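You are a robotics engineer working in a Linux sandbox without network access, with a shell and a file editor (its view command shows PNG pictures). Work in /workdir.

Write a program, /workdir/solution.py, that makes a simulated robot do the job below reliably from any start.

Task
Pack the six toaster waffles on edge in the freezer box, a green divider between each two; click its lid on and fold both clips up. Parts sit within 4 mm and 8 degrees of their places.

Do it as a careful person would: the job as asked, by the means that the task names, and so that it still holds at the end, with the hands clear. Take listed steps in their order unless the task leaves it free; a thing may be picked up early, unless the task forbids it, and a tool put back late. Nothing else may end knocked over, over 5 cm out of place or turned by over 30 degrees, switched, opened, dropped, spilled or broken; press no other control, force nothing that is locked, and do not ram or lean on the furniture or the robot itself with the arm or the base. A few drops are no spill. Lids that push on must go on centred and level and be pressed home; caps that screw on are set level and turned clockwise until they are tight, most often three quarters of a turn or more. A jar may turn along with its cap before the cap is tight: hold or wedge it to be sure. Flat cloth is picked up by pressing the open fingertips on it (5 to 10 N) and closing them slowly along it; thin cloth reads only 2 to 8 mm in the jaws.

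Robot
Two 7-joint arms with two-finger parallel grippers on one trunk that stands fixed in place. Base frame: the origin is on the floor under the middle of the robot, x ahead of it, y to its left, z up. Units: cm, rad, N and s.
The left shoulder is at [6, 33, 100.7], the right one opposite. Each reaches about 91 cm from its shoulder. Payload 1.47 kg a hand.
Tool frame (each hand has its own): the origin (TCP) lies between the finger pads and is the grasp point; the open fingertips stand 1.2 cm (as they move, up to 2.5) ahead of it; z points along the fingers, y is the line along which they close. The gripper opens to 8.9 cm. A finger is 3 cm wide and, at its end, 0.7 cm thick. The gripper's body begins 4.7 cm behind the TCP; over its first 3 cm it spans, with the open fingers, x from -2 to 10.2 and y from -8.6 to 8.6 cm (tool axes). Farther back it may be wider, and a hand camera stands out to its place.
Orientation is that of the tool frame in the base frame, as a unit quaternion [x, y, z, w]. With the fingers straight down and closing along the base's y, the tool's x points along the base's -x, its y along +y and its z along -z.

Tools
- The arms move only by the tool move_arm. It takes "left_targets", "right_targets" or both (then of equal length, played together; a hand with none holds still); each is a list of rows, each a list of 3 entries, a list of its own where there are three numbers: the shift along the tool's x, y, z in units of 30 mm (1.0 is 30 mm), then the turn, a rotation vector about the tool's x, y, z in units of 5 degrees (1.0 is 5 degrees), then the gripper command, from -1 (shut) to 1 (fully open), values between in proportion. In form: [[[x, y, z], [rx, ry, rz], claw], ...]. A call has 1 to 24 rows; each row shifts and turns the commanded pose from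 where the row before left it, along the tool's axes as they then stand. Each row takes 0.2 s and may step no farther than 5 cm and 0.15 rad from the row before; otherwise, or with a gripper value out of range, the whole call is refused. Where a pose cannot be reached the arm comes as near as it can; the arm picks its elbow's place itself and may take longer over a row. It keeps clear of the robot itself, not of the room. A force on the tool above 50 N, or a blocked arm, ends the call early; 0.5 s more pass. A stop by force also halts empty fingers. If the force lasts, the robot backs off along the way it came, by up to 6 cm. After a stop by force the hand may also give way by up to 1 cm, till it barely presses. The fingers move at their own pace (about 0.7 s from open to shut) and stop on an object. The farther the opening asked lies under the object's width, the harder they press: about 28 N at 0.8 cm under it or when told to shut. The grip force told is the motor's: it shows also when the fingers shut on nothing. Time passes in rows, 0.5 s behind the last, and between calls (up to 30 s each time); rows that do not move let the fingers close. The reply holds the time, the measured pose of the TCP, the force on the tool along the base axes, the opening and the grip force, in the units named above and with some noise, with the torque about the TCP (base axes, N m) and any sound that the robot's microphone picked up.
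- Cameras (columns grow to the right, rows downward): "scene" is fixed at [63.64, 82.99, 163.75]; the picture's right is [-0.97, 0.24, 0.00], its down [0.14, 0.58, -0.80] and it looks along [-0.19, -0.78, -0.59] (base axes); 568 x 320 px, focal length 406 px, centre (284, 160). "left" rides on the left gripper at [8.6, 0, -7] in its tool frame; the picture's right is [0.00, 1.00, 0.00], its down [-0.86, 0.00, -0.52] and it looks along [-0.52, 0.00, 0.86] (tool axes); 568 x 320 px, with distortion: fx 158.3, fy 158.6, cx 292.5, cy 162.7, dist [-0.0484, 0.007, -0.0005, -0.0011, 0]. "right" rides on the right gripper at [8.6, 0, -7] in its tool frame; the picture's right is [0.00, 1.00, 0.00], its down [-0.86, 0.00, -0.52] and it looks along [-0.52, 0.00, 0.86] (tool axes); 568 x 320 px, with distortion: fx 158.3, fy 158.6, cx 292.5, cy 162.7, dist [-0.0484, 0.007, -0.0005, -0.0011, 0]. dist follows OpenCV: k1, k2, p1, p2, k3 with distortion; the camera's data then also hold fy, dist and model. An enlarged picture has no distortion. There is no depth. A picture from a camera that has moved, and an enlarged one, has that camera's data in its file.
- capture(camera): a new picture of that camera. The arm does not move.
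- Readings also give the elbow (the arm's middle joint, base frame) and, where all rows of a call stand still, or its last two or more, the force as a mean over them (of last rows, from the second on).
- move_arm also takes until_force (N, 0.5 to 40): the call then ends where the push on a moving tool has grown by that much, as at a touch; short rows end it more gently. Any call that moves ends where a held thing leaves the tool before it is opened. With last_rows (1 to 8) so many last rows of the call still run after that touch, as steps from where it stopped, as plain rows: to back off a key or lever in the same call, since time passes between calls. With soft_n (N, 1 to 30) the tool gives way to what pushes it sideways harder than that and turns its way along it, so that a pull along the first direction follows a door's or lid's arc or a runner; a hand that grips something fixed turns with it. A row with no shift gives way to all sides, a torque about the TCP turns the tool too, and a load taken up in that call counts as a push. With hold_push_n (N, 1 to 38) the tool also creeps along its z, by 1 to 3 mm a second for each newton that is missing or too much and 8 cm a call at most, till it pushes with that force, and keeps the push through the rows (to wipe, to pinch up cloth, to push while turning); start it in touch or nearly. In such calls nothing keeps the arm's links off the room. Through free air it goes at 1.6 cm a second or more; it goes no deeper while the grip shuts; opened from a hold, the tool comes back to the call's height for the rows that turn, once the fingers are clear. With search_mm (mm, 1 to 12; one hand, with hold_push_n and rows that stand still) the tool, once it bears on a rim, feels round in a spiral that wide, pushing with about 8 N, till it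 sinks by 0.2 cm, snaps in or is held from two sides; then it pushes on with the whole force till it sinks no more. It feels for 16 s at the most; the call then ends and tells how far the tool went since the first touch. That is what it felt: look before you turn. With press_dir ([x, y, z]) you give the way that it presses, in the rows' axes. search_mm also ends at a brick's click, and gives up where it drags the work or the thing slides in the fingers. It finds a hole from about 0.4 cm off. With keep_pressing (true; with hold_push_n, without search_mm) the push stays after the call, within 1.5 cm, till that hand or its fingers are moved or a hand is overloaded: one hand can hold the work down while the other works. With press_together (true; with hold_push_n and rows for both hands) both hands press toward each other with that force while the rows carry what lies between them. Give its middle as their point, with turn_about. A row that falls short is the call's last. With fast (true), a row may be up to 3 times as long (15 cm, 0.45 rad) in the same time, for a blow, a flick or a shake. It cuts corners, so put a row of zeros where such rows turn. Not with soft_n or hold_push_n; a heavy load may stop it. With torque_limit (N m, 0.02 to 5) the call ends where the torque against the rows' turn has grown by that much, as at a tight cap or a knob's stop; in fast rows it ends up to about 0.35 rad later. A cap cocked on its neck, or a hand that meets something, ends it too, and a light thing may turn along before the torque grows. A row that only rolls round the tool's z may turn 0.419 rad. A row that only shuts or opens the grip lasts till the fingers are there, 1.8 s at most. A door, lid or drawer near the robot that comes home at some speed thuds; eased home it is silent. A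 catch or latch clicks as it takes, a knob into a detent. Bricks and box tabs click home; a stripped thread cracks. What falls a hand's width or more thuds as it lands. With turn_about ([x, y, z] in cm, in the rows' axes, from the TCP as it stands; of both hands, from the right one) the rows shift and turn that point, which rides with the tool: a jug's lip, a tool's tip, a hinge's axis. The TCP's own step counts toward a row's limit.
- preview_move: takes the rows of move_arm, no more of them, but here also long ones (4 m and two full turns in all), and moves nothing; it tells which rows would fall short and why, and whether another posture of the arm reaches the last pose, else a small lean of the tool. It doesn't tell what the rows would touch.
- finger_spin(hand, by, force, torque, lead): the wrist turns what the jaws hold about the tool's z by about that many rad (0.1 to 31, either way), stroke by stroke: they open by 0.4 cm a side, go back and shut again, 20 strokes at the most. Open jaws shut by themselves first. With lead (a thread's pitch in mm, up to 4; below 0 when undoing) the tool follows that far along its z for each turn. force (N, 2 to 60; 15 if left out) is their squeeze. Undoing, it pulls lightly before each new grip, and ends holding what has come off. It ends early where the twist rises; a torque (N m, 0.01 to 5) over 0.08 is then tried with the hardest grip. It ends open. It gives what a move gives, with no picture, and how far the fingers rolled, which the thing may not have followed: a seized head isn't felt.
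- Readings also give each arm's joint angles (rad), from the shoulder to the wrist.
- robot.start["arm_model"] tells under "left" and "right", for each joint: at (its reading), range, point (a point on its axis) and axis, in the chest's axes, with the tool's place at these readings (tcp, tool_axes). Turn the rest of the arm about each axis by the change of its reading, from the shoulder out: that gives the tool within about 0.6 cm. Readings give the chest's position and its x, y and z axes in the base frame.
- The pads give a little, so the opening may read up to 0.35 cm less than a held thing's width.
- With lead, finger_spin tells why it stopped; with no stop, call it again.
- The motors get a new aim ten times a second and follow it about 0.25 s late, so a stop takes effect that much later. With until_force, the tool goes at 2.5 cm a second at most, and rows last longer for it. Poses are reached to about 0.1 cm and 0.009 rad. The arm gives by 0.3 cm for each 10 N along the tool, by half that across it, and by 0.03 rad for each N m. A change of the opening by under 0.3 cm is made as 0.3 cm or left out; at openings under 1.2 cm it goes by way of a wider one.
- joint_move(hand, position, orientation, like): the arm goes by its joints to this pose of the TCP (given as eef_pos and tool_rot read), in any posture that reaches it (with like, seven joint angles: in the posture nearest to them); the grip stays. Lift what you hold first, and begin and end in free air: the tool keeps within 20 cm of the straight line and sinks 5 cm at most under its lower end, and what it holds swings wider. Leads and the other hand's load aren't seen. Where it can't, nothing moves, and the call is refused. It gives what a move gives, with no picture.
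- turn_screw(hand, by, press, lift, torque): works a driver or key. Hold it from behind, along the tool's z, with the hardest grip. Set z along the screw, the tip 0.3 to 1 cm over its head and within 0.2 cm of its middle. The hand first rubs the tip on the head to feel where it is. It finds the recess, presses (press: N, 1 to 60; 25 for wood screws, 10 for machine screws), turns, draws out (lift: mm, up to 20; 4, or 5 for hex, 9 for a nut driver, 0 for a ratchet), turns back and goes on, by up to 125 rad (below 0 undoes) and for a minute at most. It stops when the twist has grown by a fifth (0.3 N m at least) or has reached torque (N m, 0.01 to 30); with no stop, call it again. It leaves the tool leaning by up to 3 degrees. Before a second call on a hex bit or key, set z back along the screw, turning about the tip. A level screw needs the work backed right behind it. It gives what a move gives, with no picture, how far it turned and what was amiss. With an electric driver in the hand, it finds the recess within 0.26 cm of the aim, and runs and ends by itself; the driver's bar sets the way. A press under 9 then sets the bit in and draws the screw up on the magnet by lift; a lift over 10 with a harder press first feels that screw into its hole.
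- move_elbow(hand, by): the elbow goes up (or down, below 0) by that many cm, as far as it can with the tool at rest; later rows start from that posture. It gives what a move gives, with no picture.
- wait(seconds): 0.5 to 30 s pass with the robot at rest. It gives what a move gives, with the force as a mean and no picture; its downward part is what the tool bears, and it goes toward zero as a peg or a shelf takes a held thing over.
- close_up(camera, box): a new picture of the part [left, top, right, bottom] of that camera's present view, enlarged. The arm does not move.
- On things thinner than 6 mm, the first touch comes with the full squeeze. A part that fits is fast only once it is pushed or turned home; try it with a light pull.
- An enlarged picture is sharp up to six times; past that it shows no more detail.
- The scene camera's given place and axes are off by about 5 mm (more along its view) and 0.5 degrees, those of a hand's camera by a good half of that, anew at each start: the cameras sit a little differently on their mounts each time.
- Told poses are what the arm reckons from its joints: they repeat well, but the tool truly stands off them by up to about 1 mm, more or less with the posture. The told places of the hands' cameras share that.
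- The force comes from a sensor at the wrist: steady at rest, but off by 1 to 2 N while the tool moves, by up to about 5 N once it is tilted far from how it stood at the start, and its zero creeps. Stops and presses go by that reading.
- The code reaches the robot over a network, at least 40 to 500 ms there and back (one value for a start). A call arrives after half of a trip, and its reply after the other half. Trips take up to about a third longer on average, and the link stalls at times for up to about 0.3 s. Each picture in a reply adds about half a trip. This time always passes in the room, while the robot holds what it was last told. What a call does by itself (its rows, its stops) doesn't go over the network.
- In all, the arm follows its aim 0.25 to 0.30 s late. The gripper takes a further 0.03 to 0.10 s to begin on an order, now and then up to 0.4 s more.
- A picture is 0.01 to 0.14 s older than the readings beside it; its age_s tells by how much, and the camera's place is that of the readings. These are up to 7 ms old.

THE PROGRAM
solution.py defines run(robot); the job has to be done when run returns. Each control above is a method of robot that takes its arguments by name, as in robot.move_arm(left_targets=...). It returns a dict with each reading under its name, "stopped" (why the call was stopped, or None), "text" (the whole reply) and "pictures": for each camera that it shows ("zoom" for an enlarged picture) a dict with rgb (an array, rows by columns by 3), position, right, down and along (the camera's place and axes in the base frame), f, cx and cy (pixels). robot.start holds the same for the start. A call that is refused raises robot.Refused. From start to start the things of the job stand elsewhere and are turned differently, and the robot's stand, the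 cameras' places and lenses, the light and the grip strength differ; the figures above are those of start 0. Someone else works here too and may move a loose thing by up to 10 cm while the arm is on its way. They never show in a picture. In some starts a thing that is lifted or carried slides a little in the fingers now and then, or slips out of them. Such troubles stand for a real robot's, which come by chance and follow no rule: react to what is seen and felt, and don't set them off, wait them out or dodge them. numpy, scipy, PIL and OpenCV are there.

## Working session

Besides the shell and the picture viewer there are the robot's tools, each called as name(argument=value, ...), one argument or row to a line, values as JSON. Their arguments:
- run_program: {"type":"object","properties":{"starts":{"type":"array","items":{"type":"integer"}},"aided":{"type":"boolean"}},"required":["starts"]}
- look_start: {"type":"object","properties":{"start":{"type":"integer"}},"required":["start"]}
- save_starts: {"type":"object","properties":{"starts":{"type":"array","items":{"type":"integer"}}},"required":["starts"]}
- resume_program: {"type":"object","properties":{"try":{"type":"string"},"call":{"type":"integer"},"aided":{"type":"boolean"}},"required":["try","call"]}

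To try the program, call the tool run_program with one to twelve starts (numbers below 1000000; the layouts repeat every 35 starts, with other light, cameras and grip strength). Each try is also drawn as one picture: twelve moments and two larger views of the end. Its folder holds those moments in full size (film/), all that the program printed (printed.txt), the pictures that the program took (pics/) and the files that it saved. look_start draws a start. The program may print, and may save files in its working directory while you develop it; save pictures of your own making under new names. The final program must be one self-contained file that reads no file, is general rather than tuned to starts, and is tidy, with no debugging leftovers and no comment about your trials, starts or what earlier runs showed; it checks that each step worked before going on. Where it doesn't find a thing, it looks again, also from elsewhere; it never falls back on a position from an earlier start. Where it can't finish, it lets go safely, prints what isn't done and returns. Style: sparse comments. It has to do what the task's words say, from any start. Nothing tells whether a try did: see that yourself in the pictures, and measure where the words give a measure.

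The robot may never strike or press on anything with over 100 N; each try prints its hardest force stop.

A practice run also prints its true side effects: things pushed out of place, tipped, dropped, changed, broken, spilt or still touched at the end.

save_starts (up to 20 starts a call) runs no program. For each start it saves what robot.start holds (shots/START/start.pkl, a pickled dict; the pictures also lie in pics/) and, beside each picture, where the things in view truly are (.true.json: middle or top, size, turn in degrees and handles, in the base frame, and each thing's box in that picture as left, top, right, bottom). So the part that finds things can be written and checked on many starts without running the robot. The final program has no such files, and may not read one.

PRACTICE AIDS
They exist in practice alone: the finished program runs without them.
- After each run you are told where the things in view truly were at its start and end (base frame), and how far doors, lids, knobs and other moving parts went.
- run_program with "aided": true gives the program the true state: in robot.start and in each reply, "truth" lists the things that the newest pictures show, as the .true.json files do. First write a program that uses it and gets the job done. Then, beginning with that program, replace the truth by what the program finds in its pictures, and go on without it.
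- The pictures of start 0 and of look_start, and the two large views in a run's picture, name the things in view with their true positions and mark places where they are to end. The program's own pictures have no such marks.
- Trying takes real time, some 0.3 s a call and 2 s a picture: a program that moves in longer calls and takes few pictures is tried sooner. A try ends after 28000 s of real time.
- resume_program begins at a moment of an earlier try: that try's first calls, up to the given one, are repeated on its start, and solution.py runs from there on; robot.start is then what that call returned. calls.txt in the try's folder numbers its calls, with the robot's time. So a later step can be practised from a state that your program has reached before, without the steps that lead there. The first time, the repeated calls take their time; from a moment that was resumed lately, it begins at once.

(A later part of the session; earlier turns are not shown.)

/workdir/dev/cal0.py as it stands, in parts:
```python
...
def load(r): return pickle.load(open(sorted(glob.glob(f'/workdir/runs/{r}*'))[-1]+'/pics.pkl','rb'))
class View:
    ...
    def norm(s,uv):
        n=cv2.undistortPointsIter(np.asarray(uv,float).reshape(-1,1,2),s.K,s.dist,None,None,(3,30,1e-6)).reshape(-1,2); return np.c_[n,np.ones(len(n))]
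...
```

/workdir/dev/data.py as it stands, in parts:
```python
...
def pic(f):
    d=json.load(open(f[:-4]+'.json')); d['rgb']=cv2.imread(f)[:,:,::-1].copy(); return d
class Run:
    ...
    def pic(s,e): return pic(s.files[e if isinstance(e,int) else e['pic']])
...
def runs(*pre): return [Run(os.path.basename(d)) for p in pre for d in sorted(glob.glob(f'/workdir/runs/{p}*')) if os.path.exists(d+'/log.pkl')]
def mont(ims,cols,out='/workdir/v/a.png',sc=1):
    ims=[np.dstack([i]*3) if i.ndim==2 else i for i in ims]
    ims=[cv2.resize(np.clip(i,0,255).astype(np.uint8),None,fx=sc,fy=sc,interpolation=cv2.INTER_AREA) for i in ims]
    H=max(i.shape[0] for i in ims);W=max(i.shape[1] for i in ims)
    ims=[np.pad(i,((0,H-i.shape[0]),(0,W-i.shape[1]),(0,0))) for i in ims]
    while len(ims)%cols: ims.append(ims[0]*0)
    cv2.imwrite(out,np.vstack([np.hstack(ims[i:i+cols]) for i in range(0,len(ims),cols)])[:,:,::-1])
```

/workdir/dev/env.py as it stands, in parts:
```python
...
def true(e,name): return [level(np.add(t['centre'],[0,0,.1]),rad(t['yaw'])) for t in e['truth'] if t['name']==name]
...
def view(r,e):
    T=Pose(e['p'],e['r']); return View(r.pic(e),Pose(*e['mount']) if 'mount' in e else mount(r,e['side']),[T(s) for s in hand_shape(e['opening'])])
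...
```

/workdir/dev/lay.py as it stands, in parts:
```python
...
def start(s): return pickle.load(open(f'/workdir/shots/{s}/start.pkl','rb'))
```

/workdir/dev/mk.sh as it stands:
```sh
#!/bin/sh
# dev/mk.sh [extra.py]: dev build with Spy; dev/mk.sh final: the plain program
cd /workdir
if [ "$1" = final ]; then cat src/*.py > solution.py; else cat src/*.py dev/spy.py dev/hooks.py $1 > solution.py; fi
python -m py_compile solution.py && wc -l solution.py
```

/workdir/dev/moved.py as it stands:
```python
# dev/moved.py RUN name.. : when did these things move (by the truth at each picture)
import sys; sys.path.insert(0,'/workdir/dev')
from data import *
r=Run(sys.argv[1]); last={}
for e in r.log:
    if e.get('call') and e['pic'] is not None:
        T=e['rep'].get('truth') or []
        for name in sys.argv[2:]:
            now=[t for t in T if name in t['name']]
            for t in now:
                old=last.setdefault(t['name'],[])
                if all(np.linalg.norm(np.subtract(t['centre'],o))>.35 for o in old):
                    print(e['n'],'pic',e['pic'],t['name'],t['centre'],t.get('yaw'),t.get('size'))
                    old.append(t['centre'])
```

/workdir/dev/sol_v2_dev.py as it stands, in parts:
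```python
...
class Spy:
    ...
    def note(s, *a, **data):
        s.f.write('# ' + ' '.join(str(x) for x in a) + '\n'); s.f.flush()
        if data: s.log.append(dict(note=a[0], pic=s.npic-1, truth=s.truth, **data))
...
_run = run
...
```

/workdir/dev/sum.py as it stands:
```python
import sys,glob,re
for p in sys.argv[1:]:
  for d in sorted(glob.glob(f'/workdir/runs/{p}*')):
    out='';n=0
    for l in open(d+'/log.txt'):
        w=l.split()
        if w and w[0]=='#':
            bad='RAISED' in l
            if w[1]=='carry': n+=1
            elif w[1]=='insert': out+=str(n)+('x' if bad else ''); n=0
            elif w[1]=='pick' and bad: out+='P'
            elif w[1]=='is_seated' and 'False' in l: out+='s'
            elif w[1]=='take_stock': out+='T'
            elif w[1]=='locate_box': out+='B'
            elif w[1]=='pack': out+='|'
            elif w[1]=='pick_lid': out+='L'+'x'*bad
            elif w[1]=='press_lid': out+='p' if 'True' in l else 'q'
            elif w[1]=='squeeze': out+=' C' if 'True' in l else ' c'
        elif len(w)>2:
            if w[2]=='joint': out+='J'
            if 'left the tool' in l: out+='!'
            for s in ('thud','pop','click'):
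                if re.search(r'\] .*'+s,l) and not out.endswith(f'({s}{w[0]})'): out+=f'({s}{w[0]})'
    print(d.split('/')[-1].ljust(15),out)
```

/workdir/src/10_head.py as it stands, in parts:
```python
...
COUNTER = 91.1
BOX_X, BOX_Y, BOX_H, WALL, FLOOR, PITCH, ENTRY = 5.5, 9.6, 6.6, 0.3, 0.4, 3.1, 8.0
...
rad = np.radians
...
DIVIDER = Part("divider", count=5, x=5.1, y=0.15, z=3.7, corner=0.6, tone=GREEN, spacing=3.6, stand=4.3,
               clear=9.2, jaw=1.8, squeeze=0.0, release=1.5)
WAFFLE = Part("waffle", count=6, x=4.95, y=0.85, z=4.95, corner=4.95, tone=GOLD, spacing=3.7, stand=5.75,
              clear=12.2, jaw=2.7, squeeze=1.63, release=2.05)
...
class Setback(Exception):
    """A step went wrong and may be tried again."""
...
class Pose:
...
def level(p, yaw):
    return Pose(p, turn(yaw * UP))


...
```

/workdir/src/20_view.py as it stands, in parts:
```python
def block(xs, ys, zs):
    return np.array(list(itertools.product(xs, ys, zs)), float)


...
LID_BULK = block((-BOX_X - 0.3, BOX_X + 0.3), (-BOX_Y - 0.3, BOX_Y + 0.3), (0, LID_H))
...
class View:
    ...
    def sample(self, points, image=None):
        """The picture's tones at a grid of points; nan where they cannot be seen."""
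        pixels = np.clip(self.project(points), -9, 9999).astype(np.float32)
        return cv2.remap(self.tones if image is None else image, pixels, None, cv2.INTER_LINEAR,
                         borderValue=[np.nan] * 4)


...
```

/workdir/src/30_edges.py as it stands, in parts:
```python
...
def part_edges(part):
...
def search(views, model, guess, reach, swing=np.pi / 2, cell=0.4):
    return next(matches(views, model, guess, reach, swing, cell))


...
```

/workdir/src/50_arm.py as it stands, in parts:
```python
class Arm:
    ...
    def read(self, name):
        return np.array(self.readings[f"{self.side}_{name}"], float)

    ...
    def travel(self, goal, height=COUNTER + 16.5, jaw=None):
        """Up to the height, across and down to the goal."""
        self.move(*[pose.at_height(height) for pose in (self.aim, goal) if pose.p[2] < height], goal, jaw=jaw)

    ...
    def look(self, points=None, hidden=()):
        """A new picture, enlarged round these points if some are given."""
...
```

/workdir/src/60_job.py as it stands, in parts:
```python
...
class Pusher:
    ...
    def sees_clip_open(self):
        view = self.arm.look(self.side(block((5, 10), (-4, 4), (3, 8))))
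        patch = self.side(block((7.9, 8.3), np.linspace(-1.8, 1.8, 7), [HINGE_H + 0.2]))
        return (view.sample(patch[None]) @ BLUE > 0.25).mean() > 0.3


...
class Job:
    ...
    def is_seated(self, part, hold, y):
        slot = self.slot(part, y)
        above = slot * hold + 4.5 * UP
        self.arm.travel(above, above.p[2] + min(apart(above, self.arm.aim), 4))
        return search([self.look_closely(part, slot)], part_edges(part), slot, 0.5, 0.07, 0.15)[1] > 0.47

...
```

```bash
cd /workdir && cat > dev/x_faults.py <<'E'

def experiment(robot):
    rng = np.random.default_rng(int(abs(robot.start['left_eef_pos'][0]) * 100))
    def off(pose, lo=2, hi=10):
        a, d = rng.uniform(0, 6.3), rng.uniform(lo, hi)
        robot.note('FAULT shift %.1f' % d); print('FAULT shift %.1f' % d)
        return pose * level([d * np.cos(a), d * np.sin(a), 0], rng.uniform(-.2, .2))
    n = dict(pick=0, lid=0, fold=0, carry=0)
    pick, carry, pick_lid, fold, close_lid, shut_clips, again = Job.pick, Job.carry, Job.pick_lid, Job.fold, Job.close_lid, Job.shut_clips, Job.press_lid_again
    def pick2(self, part, item, hold):
        n['pick'] += 1
        out = pick(self, part, item * Pose([rng.choice([-4, 4]), 1.8, 0]) if n['pick'] == 8 else item, hold)
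        if n['pick'] in (2, 10): self.box = off(self.box)
        return out
    def carry2(self, *a):
        out = carry(self, *a)
        if n['pick'] in (4, 11): raise Setback('FAULT put back')
        return out
    def pick_lid2(self, *a):
        out = pick_lid(self, *a); n['lid'] += 1
        if n['lid'] == 1: self.box = off(self.box, 1.2)
        return out
    def close_lid2(self):
        self.lid = self.lid + (self.arm.shoulder - self.lid.p) * [.05, .05, 0]; self.lid = off(self.lid, 1, 3); close_lid(self)
    def shut_clips2(self):
        self.box = off(self.box); self.readings['sounds'] += 'pop'; shut_clips(self)
    def again2(self):
        again(self); self.readings['sounds'] += 'snap'
    def fold2(self, plan):
        for p in plan: p.arm.travel(p.above, COUNTER + 18, jaw=0)
        for p in plan:
            print('open?', p.inward, p.leans, p.roll, p.sees_clip_open())
            p.arm.look(self.lid(LID_BULK * [1.25, 1.15, 1]))
        fold(self, plan)
    Job.pick, Job.carry, Job.pick_lid, Job.fold, Job.close_lid, Job.shut_clips, Job.press_lid_again = pick2, carry2, pick_lid2, fold2, close_lid2, shut_clips2, again2
    _run(robot)
E
dev/mk.sh dev/x_faults.py
```

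```text
1117 solution.py
```

run_program(
  starts=[2029,2030,2031,2034],
  aided=true,
)

```text
start 2029: the program ran to its end; ended at 463 s after 323 calls; force stops 0; side effects: none; picture: runs/023_start2029/film.png
truly, at the start (base frame, cm): freezer box middle [62.2, -34.4, 94.3], turned -27.0 degrees; divider middle [43.3, -31.9, 95.3], turned -36.0 degrees; divider middle [45.4, -29.0, 95.3], turned -36.0 degrees; divider middle [47.5, -26.0, 95.3], turned -36.0 degrees; divider middle [49.6, -23.1, 95.3], turned -36.0 degrees; divider middle [51.7, -20.2, 95.3], turned -36.0 degrees; toaster waffle middle [30.4, -19.7, 96.7], turned -46.0 degrees; toaster waffle middle [33.0, -17.1, 96.7], turned -46.0 degrees; toaster waffle middle [35.7, -14.5, 96.7], turned -46.0 degrees; toaster waffle middle [38.3, -12.0, 96.7], turned -46.0 degrees; toaster waffle middle [41.0, -9.4, 96.7], turned -46.0 degrees; toaster waffle middle [43.6, -6.8, 96.7], turned -46.0 degrees; freezer box lid middle [76.7, -53.2, 94.5], turned 22.0 degrees; toast rack middle [37.0, -13.3, 93.2], turned -46.0 degrees; batter bowl middle [56.4, 2.3, 95.5], turned -135.0 degrees; left box clip middle [55.2, -30.8, 95.9], turned to 90.0 degrees (shut 0.0, open 90.0)
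truly, at the end (base frame, cm): freezer box middle [62.0, -33.9, 94.3], turned -27.0 degrees; divider middle [64.9, -28.4, 95.1], turned -28.0 degrees; divider middle [63.5, -31.1, 95.1], turned -27.0 degrees; divider middle [62.1, -33.9, 95.1], turned -27.0 degrees; divider middle [60.7, -36.7, 95.1], turned -27.0 degrees; divider middle [59.3, -39.4, 95.1], turned -27.0 degrees; toaster waffle middle [65.4, -27.0, 96.4], turned -27.0 degrees; toaster waffle middle [33.0, -17.1, 96.7], turned -46.0 degrees; toaster waffle middle [35.7, -14.5, 96.7], turned -46.0 degrees; toaster waffle middle [38.3, -12.0, 96.7], turned -46.0 degrees; toaster waffle middle [41.0, -9.4, 96.7], turned -46.0 degrees; toaster waffle middle [43.6, -6.8, 96.7], turned -46.0 degrees; freezer box lid middle [76.7, -53.2, 94.5], turned 22.0 degrees; left box clip middle [55.1, -30.3, 95.9], turned to 90.0 degrees (shut 0.0, open 90.0); divider holder middle [47.3, -26.2, 92.4], turned -35.0 degrees; toast rack middle [37.0, -13.3, 93.2], turned -46.0 degrees
truly, parts that move: left box clip turns from 0 (shut) to 90 (open) degrees: 90 at the start, 90 to 90 on the way, 90 at the end; right box clip turns from 0 (shut) to 90 (open) degrees: 90 at the start, 90 to 90 on the way, 90 at the end
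FAULT shift 9.2
Trying again: FAULT put back
Trying again: a waffle is not where it was
Trying again: the right arm fell short
Trying again: the right arm fell short
Trying again: the right arm fell short
Trying again: the right arm fell short
Trying again: the right arm fell short
Trying again: the right arm fell short
Trying again: the right arm fell short
Trying again: the right arm fell short
Trying again: the right arm fell short
Trying again: the right arm fell short
Trying again: the right arm fell short
Trying again: the right arm fell short
Stopped: 5 waffles would not go in. Not done: packing the waffles, clicking the lid on, folding the clips up.

start 2030: the program ran to its end; ended at 647 s after 453 calls; force stops 0; side effects: none; picture: runs/023_start2030/film.png
truly, at the start (base frame, cm): freezer box middle [60.1, -22.3, 94.3], turned -38.0 degrees; divider middle [46.8, -12.5, 95.3], turned -39.0 degrees; divider middle [49.0, -9.7, 95.3], turned -39.0 degrees; divider middle [51.3, -6.8, 95.3], turned -39.0 degrees; divider middle [53.5, -4.0, 95.3], turned -39.0 degrees; divider middle [55.7, -1.2, 95.3], turned -39.0 degrees; toaster waffle middle [32.7, -5.3, 96.7], turned -49.0 degrees; toaster waffle middle [35.5, -2.9, 96.7], turned -49.0 degrees; toaster waffle middle [38.3, -0.4, 96.7], turned -49.0 degrees; toaster waffle middle [41.1, 2.0, 96.7], turned -49.0 degrees; toaster waffle middle [43.9, 4.4, 96.7], turned -49.0 degrees; toaster waffle middle [46.7, 6.8, 96.7], turned -49.0 degrees; freezer box lid middle [78.6, -36.2, 94.5], turned -116.0 degrees; left box clip middle [53.9, -17.6, 95.9], turned to 90.0 degrees (shut 0.0, open 90.0); toast rack middle [39.7, 0.8, 93.2], turned -49.0 degrees; divider holder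 middle [51.3, -6.8, 92.4], turned -39.0 degrees
truly, at the end (base frame, cm): freezer box middle [57.9, -20.7, 94.3], turned -37.0 degrees; toaster waffle middle [60.7, -17.0, 96.3], turned -37.0 degrees; toaster waffle middle [38.3, -0.4, 96.7], turned -49.0 degrees; toaster waffle middle [57.0, -22.1, 96.4], turned -36.0 degrees; toaster waffle middle [55.1, -24.6, 96.4], turned -36.0 degrees; toaster waffle middle [53.1, -27.0, 96.4], turned -36.0 degrees; freezer box lid middle [57.9, -20.7, 100.7], turned -36.0 degrees; left box clip middle [52.9, -17.1, 97.4], turned to -0.0 degrees (shut 0.0, open 90.0); right box clip middle [62.8, -24.4, 97.4], turned to -0.0 degrees (shut 0.0, open 90.0); batter bowl middle [56.4, 16.5, 95.5], turned -135.0 degrees
truly, parts that move: left box clip turns from 0 (shut) to 90 (open) degrees: 90 at the start, -0 to 90 on the way, -0 at the end; right box clip turns from 0 (shut) to 90 (open) degrees: 90 at the start, -0 to 90 on the way, -0 at the end
FAULT shift 3.4
Trying again: FAULT put back
Trying again: a waffle is not where it was
Trying again: a waffle is not where it was
FAULT shift 5.9
Trying again: FAULT put back
FAULT shift 2.0
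Trying again: the lid is not where it was
FAULT shift 3.4
Trying again: the box is not where it was
FAULT shift 2.6
open? 0 (0, 0) 25 False
open? 1 (35, 35) 0 True
open? 0 (0, 0) 0 False
open? 1 (35, 35) -15 True
Done: the box is packed, its lid is on and both clips are up.

start 2031: the program ran to its end; ended at 709 s after 455 calls; force stops 0; side effects: none; picture: runs/023_start2031/film.png
truly, at the start (base frame, cm): freezer box middle [63.2, -25.6, 94.3], turned -59.0 degrees; divider middle [45.5, -19.4, 95.3], turned -32.0 degrees; divider middle [47.4, -16.3, 95.3], turned -32.0 degrees; divider middle [49.3, -13.2, 95.3], turned -32.0 degrees; divider middle [51.2, -10.2, 95.3], turned -32.0 degrees; divider middle [53.1, -7.1, 95.3], turned -32.0 degrees; toaster waffle middle [34.3, -5.8, 96.7], turned -48.0 degrees; toaster waffle middle [37.0, -3.3, 96.7], turned -48.0 degrees; toaster waffle middle [39.8, -0.8, 96.7], turned -48.0 degrees; toaster waffle middle [42.6, 1.6, 96.7], turned -48.0 degrees; toaster waffle middle [45.3, 4.1, 96.7], turned -48.0 degrees; toaster waffle middle [48.1, 6.5, 96.7], turned -48.0 degrees; freezer box lid middle [81.8, -42.1, 94.5], turned 158.0 degrees; toast rack middle [41.2, 0.4, 93.2], turned -48.0 degrees; divider holder middle [49.3, -13.2, 92.4], turned -32.0 degrees; batter bowl middle [56.4, 16.5, 95.5], turned -135.0 degrees
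truly, at the end (base frame, cm): freezer box middle [63.4, -25.6, 94.3], turned -61.0 degrees; divider middle [68.8, -22.6, 95.1], turned -61.0 degrees; divider middle [66.2, -24.1, 95.1], turned -61.0 degrees; divider middle [63.4, -25.6, 95.1], turned -61.0 degrees; divider middle [60.7, -27.1, 95.1], turned -61.0 degrees; divider middle [58.0, -28.6, 95.1], turned -61.0 degrees; toaster waffle middle [70.2, -21.8, 96.4], turned -61.0 degrees; toaster waffle middle [67.3, -23.2, 96.4], turned -61.0 degrees; toaster waffle middle [64.8, -24.9, 96.4], turned -61.0 degrees; toaster waffle middle [61.9, -26.2, 96.4], turned -61.0 degrees; toaster waffle middle [56.7, -29.5, 96.4], turned -61.0 degrees; toaster waffle middle [59.4, -27.9, 96.4], turned -61.0 degrees; freezer box lid middle [63.4, -25.6, 100.7], turned 119.0 degrees; right box clip middle [66.4, -31.0, 97.4], turned to -0.0 degrees (shut 0.0, open 90.0); left box clip middle [60.4, -20.2, 97.4], turned to -0.0 degrees (shut 0.0, open 90.0); batter bowl middle [56.4, 16.5, 95.5], turned -135.0 degrees
truly, parts that move: left box clip turns from 0 (shut) to 90 (open) degrees: 90 at the start, -0 to 90 on the way, -0 at the end; right box clip turns from 0 (shut) to 90 (open) degrees: 90 at the start, -0 to 90 on the way, -0 at the end
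FAULT shift 7.7
Trying again: FAULT put back
FAULT shift 9.5
Trying again: FAULT put back
Trying again: a waffle is not where it was
FAULT shift 1.7
Trying again: the fingers missed the handle
FAULT shift 1.2
Trying again: the box is not where it was
FAULT shift 3.0
open? 0 (0, 0) 0 False
open? 1 (35, 35) 0 True
Done: the box is packed, its lid is on and both clips are up.

start 2034: the program ran to its end; ended at 275 s after 182 calls; force stops 0; side effects: none; picture: runs/023_start2034/film.png
truly, at the start (base frame, cm): freezer box middle [57.7, -21.5, 94.3], turned -47.0 degrees; divider middle [41.4, -19.8, 95.3], turned -32.0 degrees; divider middle [43.3, -16.7, 95.3], turned -32.0 degrees; divider middle [45.2, -13.6, 95.3], turned -32.0 degrees; divider middle [47.1, -10.6, 95.3], turned -32.0 degrees; divider middle [49.0, -7.5, 95.3], turned -32.0 degrees; toaster waffle middle [29.0, -10.0, 96.7], turned -45.0 degrees; toaster waffle middle [31.6, -7.3, 96.7], turned -45.0 degrees; toaster waffle middle [34.2, -4.7, 96.7], turned -45.0 degrees; toaster waffle middle [36.9, -2.1, 96.7], turned -45.0 degrees; toaster waffle middle [39.5, 0.5, 96.7], turned -45.0 degrees; toaster waffle middle [42.1, 3.1, 96.7], turned -45.0 degrees; freezer box lid middle [68.3, -36.2, 94.5], turned -59.0 degrees; toast rack middle [35.5, -3.4, 93.2], turned -45.0 degrees; batter bowl middle [52.8, 13.0, 95.5], turned -135.0 degrees; divider holder middle [45.2, -13.6, 92.4], turned -32.0 degrees
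truly, at the end (base frame, cm): freezer box middle [48.1, -32.6, 94.3], turned -34.0 degrees; divider middle [51.7, -27.5, 95.1], turned -34.0 degrees; divider middle [49.9, -30.1, 95.1], turned -34.0 degrees; divider middle [48.2, -32.6, 95.1], turned -34.0 degrees; divider middle [46.8, -35.3, 98.6], turned -31.0 degrees; divider middle [48.8, -7.8, 95.3], turned -29.0 degrees; toaster waffle middle [29.0, -10.0, 96.7], turned -45.0 degrees; toaster waffle middle [31.6, -7.3, 96.7], turned -45.0 degrees; toaster waffle middle [34.2, -4.7, 96.7], turned -45.0 degrees; toaster waffle middle [36.9, -2.1, 96.7], turned -45.0 degrees; toaster waffle middle [39.5, 0.5, 96.7], turned -45.0 degrees; toaster waffle middle [42.1, 3.1, 96.7], turned -45.0 degrees; freezer box lid middle [68.3, -36.2, 94.5], turned -59.0 degrees; left box clip middle [41.6, -28.3, 95.9], turned to 90.0 degrees (shut 0.0, open 90.0); right box clip middle [54.6, -37.0, 95.9], turned to 90.0 degrees (shut 0.0, open 90.0); divider holder middle [45.2, -14.0, 92.4], turned -28.0 degrees
truly, parts that move: left box clip turns from 0 (shut) to 90 (open) degrees: 90 at the start, 90 to 90 on the way, 90 at the end; right box clip turns from 0 (shut) to 90 (open) degrees: 90 at the start, 90 to 90 on the way, 90 at the end
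FAULT shift 5.5
Trying again: FAULT put back
Trying again: stopped in row 8 (right hand): the held thing left the tool; the commanded pose is now the measured one
Stopped: the box cannot be made out. Not done: packing the dividers, packing the waffles, clicking the lid on, folding the clips up.
```

```bash
cd /workdir; python dev/sum.py 023; n=$(grep -n 'fell short' runs/023_start2029/log.txt | head -1 | cut -d: -f1);  sed -n "$((n-22)),$((n+3))p" runs/023_start2029/log.txt | grep -v 'capture\|close_up\|look_closely' | sed 's/ F\[[^]]*\]//; s/ t0.0>/>/g' | cut -c1-240; echo; grep 'is_seated ( waffle' -B1 runs/023_start2030/log.txt | grep -v '^--' | awk '{printf "%s %s | ", $(NF-2), $NF} NR%2==0{print ""}'
```

```text
023_start2029   B1B111xsT11|1PsTPsTPsTPsTPsTPsTPsTPsTPsTPsTPsTPsTPs|
023_start2030   B1B111xsT11|1PsTPsTB11x111|LxLBLpq(click392) c(click443) CJ
023_start2031   B1B111xsT11|111B11xsT1JPsT1|LxLLpq(click444)(click446) C
023_start2034   B1B111xsT!1xBBBB1x|
# let_go ( 2.70) -> None
# recover ( a waffle is not where it was 2.05) -> None
164 t260.0 move_ r n10 p[63.78, -29.49, 106.45] o2.68/0.1 q[-1.9, -0.9, 1.4, 1.6, 0.9, 1.5, -0.0]  
# search ((V) part_edges <64.16 -29.72 96.45 y-27.3> 0.50 0.07 0.15) -> (<64.31 -29.42 96.45 y-27.3> 0.37)
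# is_seated ( waffle <-0.40 0.00 5.54 y0.0 t15.0> 4.65) -> False
166 t263.3 move_ r n11 p[26.82, -21.76, 113.98] o8.83/0.1 q[-0.7, -1.3, 0.3, 2.4, 0.7, 1.8, -0.9]  
168 t264.7 move_ r n2 p[32.61, -16.2, 114.01] o8.83/0.0 q[-0.8, -1.2, 0.5, 2.3, 0.9, 1.7, -0.8]  
170 t266.2 move_ r n2 p[38.45, -10.81, 113.98] o8.83/0.0 q[-0.9, -1.1, 0.7, 2.1, 1.0, 1.6, -0.8]  
# take_stock ( waffle 5) -> (<32.85 -17.43 96.85 y-46.4> <43.45 -6.83 96.85 y-49.9> <40.65 -9.83 96.85 y-46.4> <55.25 3.57 96.85 y-29.2> <38.05 -12.23 96.85 y-46.4>)
# next_transfer ( waffle (<43.45 -6.83 96.85 y-49.9> <40.65 -9.83 96.85 y-46.4> <55.25 3.57 96.85 y-29.2> <38.05 -12.23 96.85 y-46.4>) (-7.75 -4.65 -1.55 1.55 4.65)) -> (right <-0.40 0.00 5.54 y0.0 t15.0> <32.85 -17.43 96.85 y-46.4> 4.65)
172 t269.9 move_ r n12 p[32.54, -17.27, 106.87] o2.71/0.1 q[-1.1, -1.5, 0.7, 2.2, 0.8, 1.9, 0.4]  
# search ((V) part_edges <32.85 -17.43 96.85 y-46.4> 1.60 0.14 0.15) -> (<33.00 -17.13 96.85 y-44.4> 0.93)
# fit (V part_edges <33.00 -17.13 96.85 y-44.4>  (0.30 0.90 0.45 0.22)) -> (<32.96 -17.21 96.85 y-45.8> 0.92)
# sight_part ( waffle <32.85 -17.43 96.85 y-46.4>) -> <32.96 -17.21 96.85 y-45.8>
174 t271.3 move_ r n2 p[32.63, -17.03, 106.09] o2.71/0.3 q[-1.0, -1.5, 0.8, 2.3, 0.8, 1.9, 0.4]  
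# pick ( waffle <32.85 -17.43 96.85 y-46.4> <-0.40 0.00 5.54 y0.0 t15.0>) RAISED Setback('the right arm fell short')
175 t272.2 move_ r n1 p[32.63, -17.03, 106.09] o2.71/0.1 q[-1.0, -1.5, 0.8, 2.3, 0.8, 1.9, 0.4]  
176 t273.5 move_ r n3 p[32.66, -17.01, 110.56] o2.71/0.0 q[-1.1, -1.4, 0.7, 2.1, 0.8, 1.9, 0.4]  
# let_go ( 2.70) -> None

y-37.4 0.88) | 7.75) True | 
y-41.4 0.41) | 4.65) False | 
y-35.4 0.33) | -7.75) False | 
y-41.5 0.81) | 4.65) True | 
y-41.5 0.47) | 1.55) True | 
y-33.3 0.95) | -1.55) True | 
y-33.2 0.79) | -4.65) True | 
y-33.3 0.85) | -7.75) True | 
```

```bash
cd /workdir && python dev/moved.py 023_start2034 'freezer box' | grep -v lid; n=$(grep -n 'left the tool' runs/023_start2034/log.txt | head -1 | cut -d: -f1);  sed -n "$((n-16)),\$p" runs/023_start2034/log.txt | grep -v 'capture\|look_closely\|next_tr\|locate' | sed 's/ q\[[^]]*\]//; s/ t0.0>/>/g; s/^# \(search\|fit\) .*V[V) ]* \([a-z_]*\) .*->/# \1 \2/; s/move_ //' | cut -c1-130 | head -48
```

```text
3 pic 0 freezer box [57.7, -21.5, 94.3] -47.0 [11.0, 19.2, 6.6]
128 pic 40 freezer box [55.8, -23.7, 94.3] -46.0 [11.0, 19.2, 6.6]
130 pic 41 freezer box [54.9, -24.5, 94.3] -44.0 [11.0, 19.2, 6.6]
142 pic 47 freezer box [53.1, -26.9, 94.3] -43.0 [11.0, 19.2, 6.6]
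144 pic 48 freezer box [52.5, -27.6, 94.3] -41.0 [11.0, 19.2, 6.6]
156 pic 54 freezer box [50.8, -30.1, 94.3] -41.0 [11.0, 19.2, 6.6]
158 pic 55 freezer box [49.7, -30.4, 94.3] -33.0 [11.0, 19.2, 6.6]
170 pic 61 freezer box [48.1, -32.7, 94.3] -34.0 [11.0, 19.2, 6.6]
# search part_edges (<47.00 -10.73 95.40 y-31.2> 0.90)
# fit part_edges (<47.02 -10.79 95.40 y-32.0> 0.70)
# sight_part ( divider <46.85 -10.73 95.40 y-31.2>) -> <47.02 -10.79 95.40 y-32.0>
111 t181.8 r n2 p[46.69, -10.55, 98.85] F[0.6, -0.3, 0.0] o1.76/0.0  
112 t183.5 r n1 p[46.68, -10.56, 98.85] F[0.4, -0.6, -0.5] o0.27/25.6  
# take_up ( <47.02 -10.79 95.40 y-32.0> ) -> <-0.41 0.01 3.45 y0.2 t15.0>
113 t185.1 r n4 p[46.69, -10.57, 102.42] F[0.6, -0.2, -0.5] o0.27/24.8  
# pick ( divider <46.85 -10.73 95.40 y-31.2> <-0.40 0.00 3.47 y0.0 t15.0>) -> <-0.41 0.00 3.45 y0.0 t15.0>
114 t187.2 r n6 p[55.21, -23.25, 107.5] F[0.7, -0.9, -0.4] o0.27/25.0  
115 close_up {'camera': 'right', 'box': [167, 78, 361, 234]} pic 37
# search box_edges (<57.73 -21.41 91.10 y-47.2> 0.89)
# fit box_edges (<57.75 -21.41 91.10 y-47.2> 0.59)
# approach_box ( <-0.41 -3.10 16.35 y0.0 t15.0>) -> V
# fit part_edges (<55.57 -23.48 104.05 y-47.2 t0.2> 0.83)
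# carry ( divider <-0.41 0.00 3.45 y0.0 t15.0> -3.10) -> <-0.42 -0.10 3.45 y0.0 t15.0>
116 t188.7 r n1 p[54.81, -22.98, 107.48] F[0.8, -0.1, -0.3] o0.27/24.4  
117 t190.6 r n11 p[54.82, -22.91, 105.75] F[0.7, -0.5, -0.1] o0.0/22.3  STOP in row 8 (right hand): the held thing left the tool; 
# lead_in ( <-0.42 -0.10 3.45 y0.0 t15.0> <55.48 -23.51 95.20 y-47.2>) RAISED Setback('stopped in row 8 (right hand): the held thi
# insert ( divider <-0.41 0.00 3.45 y0.0 t15.0> -3.10) RAISED Setback('stopped in row 8 (right hand): the held thing left the tool
118 t191.8 r n1 p[54.81, -22.93, 105.74] F[0.9, -0.2, -0.1] o1.48/0.1  
119 t193.2 r n3 p[54.78, -22.95, 110.22] F[0.8, -0.7, -0.5] o1.48/0.1  
# let_go ( 1.50) -> None
# recover ( stopped in row 8 (right hand): the held thing left the tool; the commanded pose is now the measured one 1.50) -> None
120 t194.6 r n3 p[55.26, -23.24, 103.1] F[1.1, -0.4, -0.1] o1.48/0.2  
121 close_up {'camera': 'right', 'box': [230, 116, 353, 238]} pic 38
# search part_edges (<55.18 -23.21 95.20 y-47.2> 0.64)
# is_seated ( divider <-0.40 0.00 3.47 y0.0 t15.0> -3.10) -> True
122 t197.5 r n9 p[48.65, -7.31, 103.4] F[0.6, -0.5, -0.2] o1.79/0.1  
123 close_up {'camera': 'right', 'box': [230, 115, 352, 237]} pic 39
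# search part_edges (<48.90 -7.98 95.40 y-31.2> 0.81)
# fit part_edges (<48.93 -7.88 95.40 y-28.9> 0.57)
# sight_part ( divider <49.05 -7.53 95.40 y-31.2>) -> <48.93 -7.88 95.40 y-28.9>
124 t200.4 r n2 p[48.56, -7.68, 98.81] F[0.6, -0.7, 0.2] o1.79/0.1  
125 t201.8 r n1 p[48.56, -7.68, 98.82] F[0.6, -0.5, -0.2] o0.27/24.8  
# take_up ( <48.93 -7.88 95.40 y-28.9> ) -> <-0.42 -0.00 3.42 y0.1 t15.3>
126 t203.4 r n4 p[48.55, -7.68, 102.4] F[0.4, -0.5, -1.1] o0.27/25.2  
# pick ( divider <49.05 -7.53 95.40 y-31.2> <-0.40 0.00 3.47 y0.0 t15.0>) -> <-0.42 -0.00 3.42 y0.0 t15.0>
127 t205.8 r n8 p[52.94, -25.32, 107.39] F[1.3, 0.6, -0.1] o0.27/24.3  
128 close_up {'camera': 'right', 'box': [140, 78, 332, 235]} pic 40
# search box_edges (<57.00 -22.76 91.10 y-46.1> 0.29)
129 t208.8 r n9 p[47.07, -27.88, 114.12] F[0.2, -1.0, -0.6] o0.27/24.8  
131 t210.4 r n2 p[52.95, -22.48, 114.24] F[0.4, -1.3, -0.2] o0.27/25.4  
133 t212.3 r n2 p[58.78, -17.13, 114.01] F[-0.2, -0.8, -1.2] o0.27/25.2  
# search box_edges (<54.95 -24.61 91.10 y-44.0> 0.71)
# search box_edges (<54.95 -24.61 91.10 y-44.0> 0.61)
135 t215.0 r n5 p[44.42, -31.06, 114.03] F[0.1, -0.6, -0.6] o0.27/24.6  
137 t216.5 r n2 p[50.11, -25.42, 114.15] F[-0.1, -0.3, -1.0] o0.27/24.6  
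139 t218.2 r n2 p[55.59, -19.75, 114.08] F[0.1, -0.7, -1.0] o0.27/24.9  
```

```bash
cd /workdir && rm -f v/a.png; cat > /tmp/a.py <<'E'
exec(open('/workdir/dev/env.py').read())
r=Run('023_start2034'); ims=[]
for k in (38,40):
    e=[e for e in r.log if e.get('note') and e['pic']==k][0]; ims.append(r.pic(k)['rgb']); print([t for t in e['truth'] if t['name']=='divider' and t['centre'][2]>96])
r=Run('023_start2030'); E=[e for e in r.log if e.get('note')=='look_closely' and 'is_seated' in e['stack']]
ims+=[r.pic(e)['rgb'] for e in E[-4:-2]]
mont(ims,2)
m=pickle.load(open('/workdir/shots/0/start.pkl','rb'))['arm_model']
for s in m: print(s,m[s]['range'])
print(m['right']['point'],m['right']['axis'],m['right']['at'])
E
python /tmp/a.py; grep -h 'move_ r' runs/023_start2029/log.txt | awk 'NR%9==1' | head -16 | sed 's/ F\[.* q/ q/' | cut -c1-100
```

```text
[{'name': 'divider', 'centre': [55.6, -23.7, 98.6], 'size': [10.2, 0.3, 7.4], 'yaw': -47.0, 'tilt': 36, 'foot_top_z': [92.6, 104.7]}]
[{'name': 'divider', 'centre': [53.7, -26.3, 98.7], 'size': [10.2, 0.3, 7.4], 'yaw': -50.0, 'tilt': 37, 'foot_top_z': [92.6, 104.7]}, {'name': 'divider', 'centre': [53.2, -25.5, 103.9], 'size': [10.2, 0.3, 7.4], 'yaw': -47.0, 'tilt': 0, 'foot_top_z': [100.2, 107.6]}]
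left [[-3.05433, 3.05433], [-2.02458, 2.05949], [-3.05433, 3.05433], [-0.05236, 3.15905], [-3.05433, 3.05433], [-1.65806, 3.10669], [-3.05433, 3.05433]]
right [[-3.05433, 3.05433], [-2.02458, 2.05949], [-3.05433, 3.05433], [-0.05236, 3.15905], [-3.05433, 3.05433], [-1.65806, 3.10669], [-3.05433, 3.05433]]
[[6.0, -33.0, 0.0], [6.0, -33.0, 0.0], [1.85, -48.31, 24.63], [5.17, -45.13, 27.17], [25.42, -29.1, 50.96], [25.42, -29.1, 50.96], [30.95, -23.91, 41.25]] [[0.0, 0.0, 1.0], [-0.9652, 0.2616, 0.0], [-0.1416, -0.5226, 0.8407], [-0.7619, 0.5997, 0.2445], [0.6275, 0.5903, 0.5077], [-0.6848, 0.7288, -0.001], [-0.0006, -0.0018, -1.0]] [1.3062, -0.57229, -0.46845, 1.5413, -0.28885, 2.10504, -2.39075]
2 t10.9 move_ r n24 p[46.54, -21.76, 118.81] q[-0.4, -0.7, 0.5, 2.1, 0.1, 1.1, 0.4]  
18 t35.0 move_ r n2 p[60.75, -27.04, 113.89] q[-0.2, -0.1, 0.3, 1.8, 0.0, 1.0, -0.0]  
35 t55.9 move_ r n1 p[42.94, -31.55, 98.87] q[-0.4, -0.6, 0.5, 2.5, 0.1, 0.9, 0.6]  
45 t74.2 move_ r n3 p[64.55, -28.69, 103.12] q[-0.4, 0.2, 0.6, 1.7, -0.3, 1.1, 0.8]  
60 t93.1 move_ r n6 p[53.42, -41.01, 114.1] q[-0.8, -0.3, 0.5, 2.0, 0.2, 1.1, -0.2]  
73 t111.5 move_ r n3 p[63.14, -31.0, 103.24] q[-0.6, 0.2, 0.7, 1.7, -0.3, 1.1, 0.7]  
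85 t131.2 move_ r n14 p[61.7, -33.64, 103.62] q[-0.6, 0.1, 0.7, 1.8, -0.2, 1.0, 0.6]  
96 t148.6 move_ r n7 p[60.34, -36.75, 107.51] q[-0.7, 0.0, 0.7, 1.8, -0.2, 1.1, 0.5]  
110 t169.3 move_ r n10 p[49.14, -23.1, 103.36] q[-0.8, -0.5, 0.9, 2.2, 0.2, 1.1, 0.7]  
121 t191.4 move_ r n1 p[60.31, -36.35, 98.75] q[-1.0, 0.1, 1.0, 2.0, -0.3, 0.9, 0.6]  
133 t209.6 move_ r n11 p[58.46, -38.89, 104.75] q[-1.0, -0.2, 0.9, 2.0, -0.0, 0.8, 0.4]  
146 t229.7 move_ r n12 p[29.9, -19.78, 106.78] q[-0.7, -1.3, 0.7, 2.4, 0.6, 1.7, 0.6]  
157 t248.9 move_ r n2 p[65.18, -26.73, 106.43] q[-2.0, -0.6, 1.8, 1.5, 0.5, 1.2, 0.3]  
172 t269.9 move_ r n12 p[32.54, -17.27, 106.87] q[-1.1, -1.5, 0.7, 2.2, 0.8, 1.9, 0.4]  
187 t287.7 move_ r n2 p[32.62, -17.01, 106.06] q[-1.0, -1.5, 0.8, 2.3, 0.8, 1.9, 0.4]  
201 t304.9 move_ r n1 p[32.64, -17.02, 106.13] q[-1.0, -1.5, 0.8, 2.3, 0.8, 1.9, 0.4]  
```

View /workdir/v/a.png

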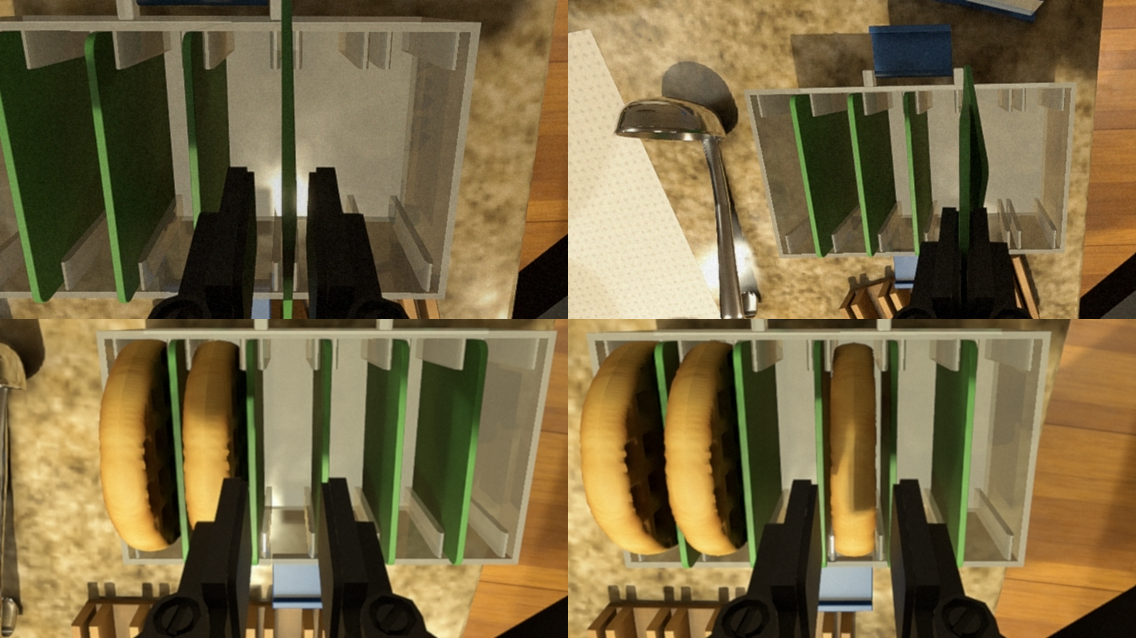

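```bash
cd /workdir
n=$(grep -n '# clip_plan' runs/023_start2030/log.txt | head -1 | cut -d: -f1); grep '# locate_closed\|closed box' runs/023_start2030/log.txt | cut -c1-150 | head -2; sed -n "$n,$((n+14))p" runs/023_start2030/log.txt | grep -v close_up | sed 's/ q\[[^]]*\]//; s/move_ //' | cut -c1-130; grep -n 'click' -B2 runs/023_start2030/log.txt | head -4 | sed 's/ q\[[^]]*\]//; s/move_ //' | cut -c1-130; python dev/moved.py 023_start2030 'freezer box' | grep -v lid
cat > /tmp/d.py <<'E'
exec(open('/workdir/dev/env.py').read())
for r in runs('021','022','023'):
    o=[]; last=None
    for e in r.log:
        if e.get('call') and 'right_elbow' in e['rep']: last=e['rep']
        if e.get('note')=='look_closely' and 'is_seated' in e['stack'] and e['side']=='right':
            d=np.subtract(last['right_eef_pos'],[6,-33,0])[:2]; el=np.subtract(last['right_elbow'],[6,-33,0])[:2]
            o.append(round((d[0]*el[1]-d[1]*el[0])/np.hypot(*d)))
    print(r.name[-4:],*o[:12])
E
python /tmp/d.py
```

```text
# locate_closed_box () -> None
# locate ( closed box lid_edges <61.08 -22.84 97.35 y142.8 t0.0> 0.65) -> <57.88 -20.64 97.35 y144.1 t0.0>
# clip_plan ((right left) <61.08 -22.84 91.10 y142.8 t0.0>) -> (right in0 (0, 0) r25 left in1 (35, 35) r0)
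376 t547.0 r n17 p[69.62, -30.61, 100.3] F[0.1, -0.2, 0.4] o0.0/21.1  
377 t551.6 l n19 p[51.1, -15.2, 99.28] F[0.0, 0.0, 0.0] o0.0/20.5  
382 t554.8 r n7 p[69.57, -30.58, 100.29] F[0.1, 0.4, 0.3] o0.0/21.3  
383 t557.6 l n7 p[51.12, -15.17, 99.33] F[-0.1, 0.2, 0.0] o0.0/20.3  
384 t559.4 r n1 p[69.34, -30.41, 97.53] F[0.0, 0.3, 0.5] o0.0/20.6  
385 t561.1 l n1 p[51.19, -15.28, 97.69] F[-0.5, 0.5, 0.4] o0.0/22.4  STOP in row 1 (left hand): the force on the tool changed by a
386 t563.5 l n9 p[53.55, -17.03, 99.07] F[0.0, 0.2, 0.0] o0.0/20.6  
386 t563.5 r n9 p[67.12, -28.78, 100.08] F[1.4, -1.1, -1.0] o0.0/22.0  
# fold ( (right in0 (0, 0) r25 left in1 (35, 35) r0)) -> None
387 t564.4 l n1 p[53.64, -17.11, 99.05] F[0.0, 0.2, 0.1] o0.0/22.0  
775-391 t567.9 l n1 p[53.77, -17.31, 99.19] F[-6.5, 7.3, 5.5] o0.0/21.8  
776-391 t567.9 r n1 p[66.8, -28.57, 100.16] F[6.1, -4.3, -0.9] o0.0/21.7  
777:392 t568.8 l n1 p[53.8, -17.37, 99.22] F[-8.9, 9.9, 7.1] o0.0/21.9 click 
778:392 t568.8 r n1 p[66.72, -28.53, 100.14] F[7.5, -4.2, -1.7] o0.0/21.9 click 
3 pic 0 freezer box [60.1, -22.3, 94.3] -38.0 [11.0, 19.2, 6.6]
406 pic 126 freezer box [57.9, -20.6, 94.3] -37.0 [11.0, 19.2, 6.6]
2000 4 4 4 3 2 4 3 3 3 2 1
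2001 0 0 0 0 0 -2 -1 -1 -1 0 0
2002 1 1 1 1 0 1 1 1 0 0 0
2004 4 3 4 3 2 1 5 1 0 -2 -3 -3
2005 3 2 3 3 2 1 4 3 3 2 1 0
2006 -1 0 0 0 0 -1 -1 0 0 0 1
2008 -1 -1 -1 0 0 -3 -3 -2 -2 -1 0
2009 0 0 0 0 0 -1 0 0 0 0 0
2010 1 1 1 1 1 1 1 1 1 0 0
2011 1 1 1 1 0 1 1 1 1 0 0
2012 2 2 1 1 0 2 2 2 1 0 -1
2013 3 3 3 2 1 3 3 3 3 2 1
2014 6 7 6 4 -3 -11 -12 1 1 -1 -1
2015 -2 -1 -2 -2 -1
2016 0 0 0 0 -1
2018 1 1 1 0 -3
2020 2 1 1 0 0 4 3 2 1 0 -1
2021 1 1 1 1 1 0 0 0 0 1 0
2022 1 1 1 1 1 1 -1 -1 -1 0 1
2023 -1 0 1 1 2 -1 0 1 1 2 2
2024 2 2 2 1 0 0 4 4 3 2 1 0
2025 2 2 2 1 1 2 1 1 1 1 1
2026 3 3 2 2 1 4 2 2 2 1 1
2028 3 3 2 2 1 4 3 2 2 1 1
2029 -3 -3 -2 -1 -1 0 12 19 19 19 19 19
2030 1 1 1 1 1 0 2 2 1 1 1 0
2031 2 3 3 2 3 1 6 5 4 8 6 9
2034 1 2 1 0 0
```

```bash
cd /workdir && cat > dev/t_seat2.py <<'E'
# colour features of the is_seated pictures, by the true state
exec(open('/workdir/dev/env.py').read())
import re,collections
P=lambda s:(lambda w:level([float(x) for x in w[:3]],rad(float(w[3][1:]))))(s.split())
out=collections.defaultdict(list)
for r in runs(*sys.argv[1:]):
    L=open(r.dir+'/log.txt').read().split('\n')
    for i,l in enumerate(L):
        if not l.startswith('# is_seated') or 'RAISED' in l: continue
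        part=WAFFLE if 'waffle' in l else DIVIDER
        slot=P(re.findall(r'<(.*?)>',[m for m in L[:i] if m.startswith('# look_closely')][-1])[0])
        k=[int(m.split()[-1]) for m in L[:i] if 'close_up' in m][-1]
        e=[e for e in r.log if e.get('note') and e['pic']==k][0]; v=view(r,e)
        there=any(np.linalg.norm(t.p-slot.p)<.7 for t in true(e,'toaster waffle' if part is WAFFLE else 'divider'))
        pose,s=search([v],part_edges(part),slot,.5,.07,.15)
        crown=v.sample(pose(block(np.linspace(0,2,9),[0],[part.z-.1]))[None])[0]
        rim=v.sample(slot(block([BOX_X-.15],np.linspace(-1,1,9),[BOX_H-FLOOR-part.z]))[None])[0]
        c,w=np.nanmedian(crown,0),np.nanmedian(rim,0)
        out[part.name,there].append([s,c@part.tone,(c-w)@part.tone,w[0]-c[0]])
for k,o in sorted(out.items()):
    o=np.sort(np.array(o),0); print(k,len(o),'min',o[0],o[1],'max',o[-2],o[-1])
E
python dev/t_seat2.py 020 021 022 023 2>&1 | grep -v Warn
```

```text
Traceback (most recent call last):
  File "/workdir/dev/t_seat2.py", line 11, in <module>
    slot=P(re.findall(r'<(.*?)>',[m for m in L[:i] if m.startswith('# look_closely')][-1])[0])
                                 ~~~~~~~~~~~~~~~~~~~~~~~~~~~~~~~~~~~~~~~~~~~~~~~~~~~~^^^^
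IndexError: list index out of range
```

```bash
cd /workdir && python dev/t_seat2.py 021 022 023 2>&1 | grep -v Warn
```

```text
('divider', False) 12 min [ 0.02 -0.02 -0.06 -0.06] [ 0.04 -0.02 -0.06 -0.03] max [0.2  0.54 0.02 0.02] [0.64 1.01 0.97 0.23]
('divider', True) 134 min [ 0.56  0.93  0.6  -0.05] [ 0.61  0.96  0.61 -0.02] max [0.93 1.13 1.16 0.23] [0.93 1.14 1.17 0.25]
('waffle', False) 26 min [ 0.28  0.91 -0.25 -0.05] [ 0.32  0.92 -0.12 -0.04] max [0.43 1.23 0.02 0.01] [0.47 1.28 0.02 0.01]
('waffle', True) 137 min [0.67 2.31 1.02 0.54] [0.71 2.31 1.06 0.55] max [0.98 3.12 2.15 0.9 ] [0.98 3.18 2.25 0.9 ]
```

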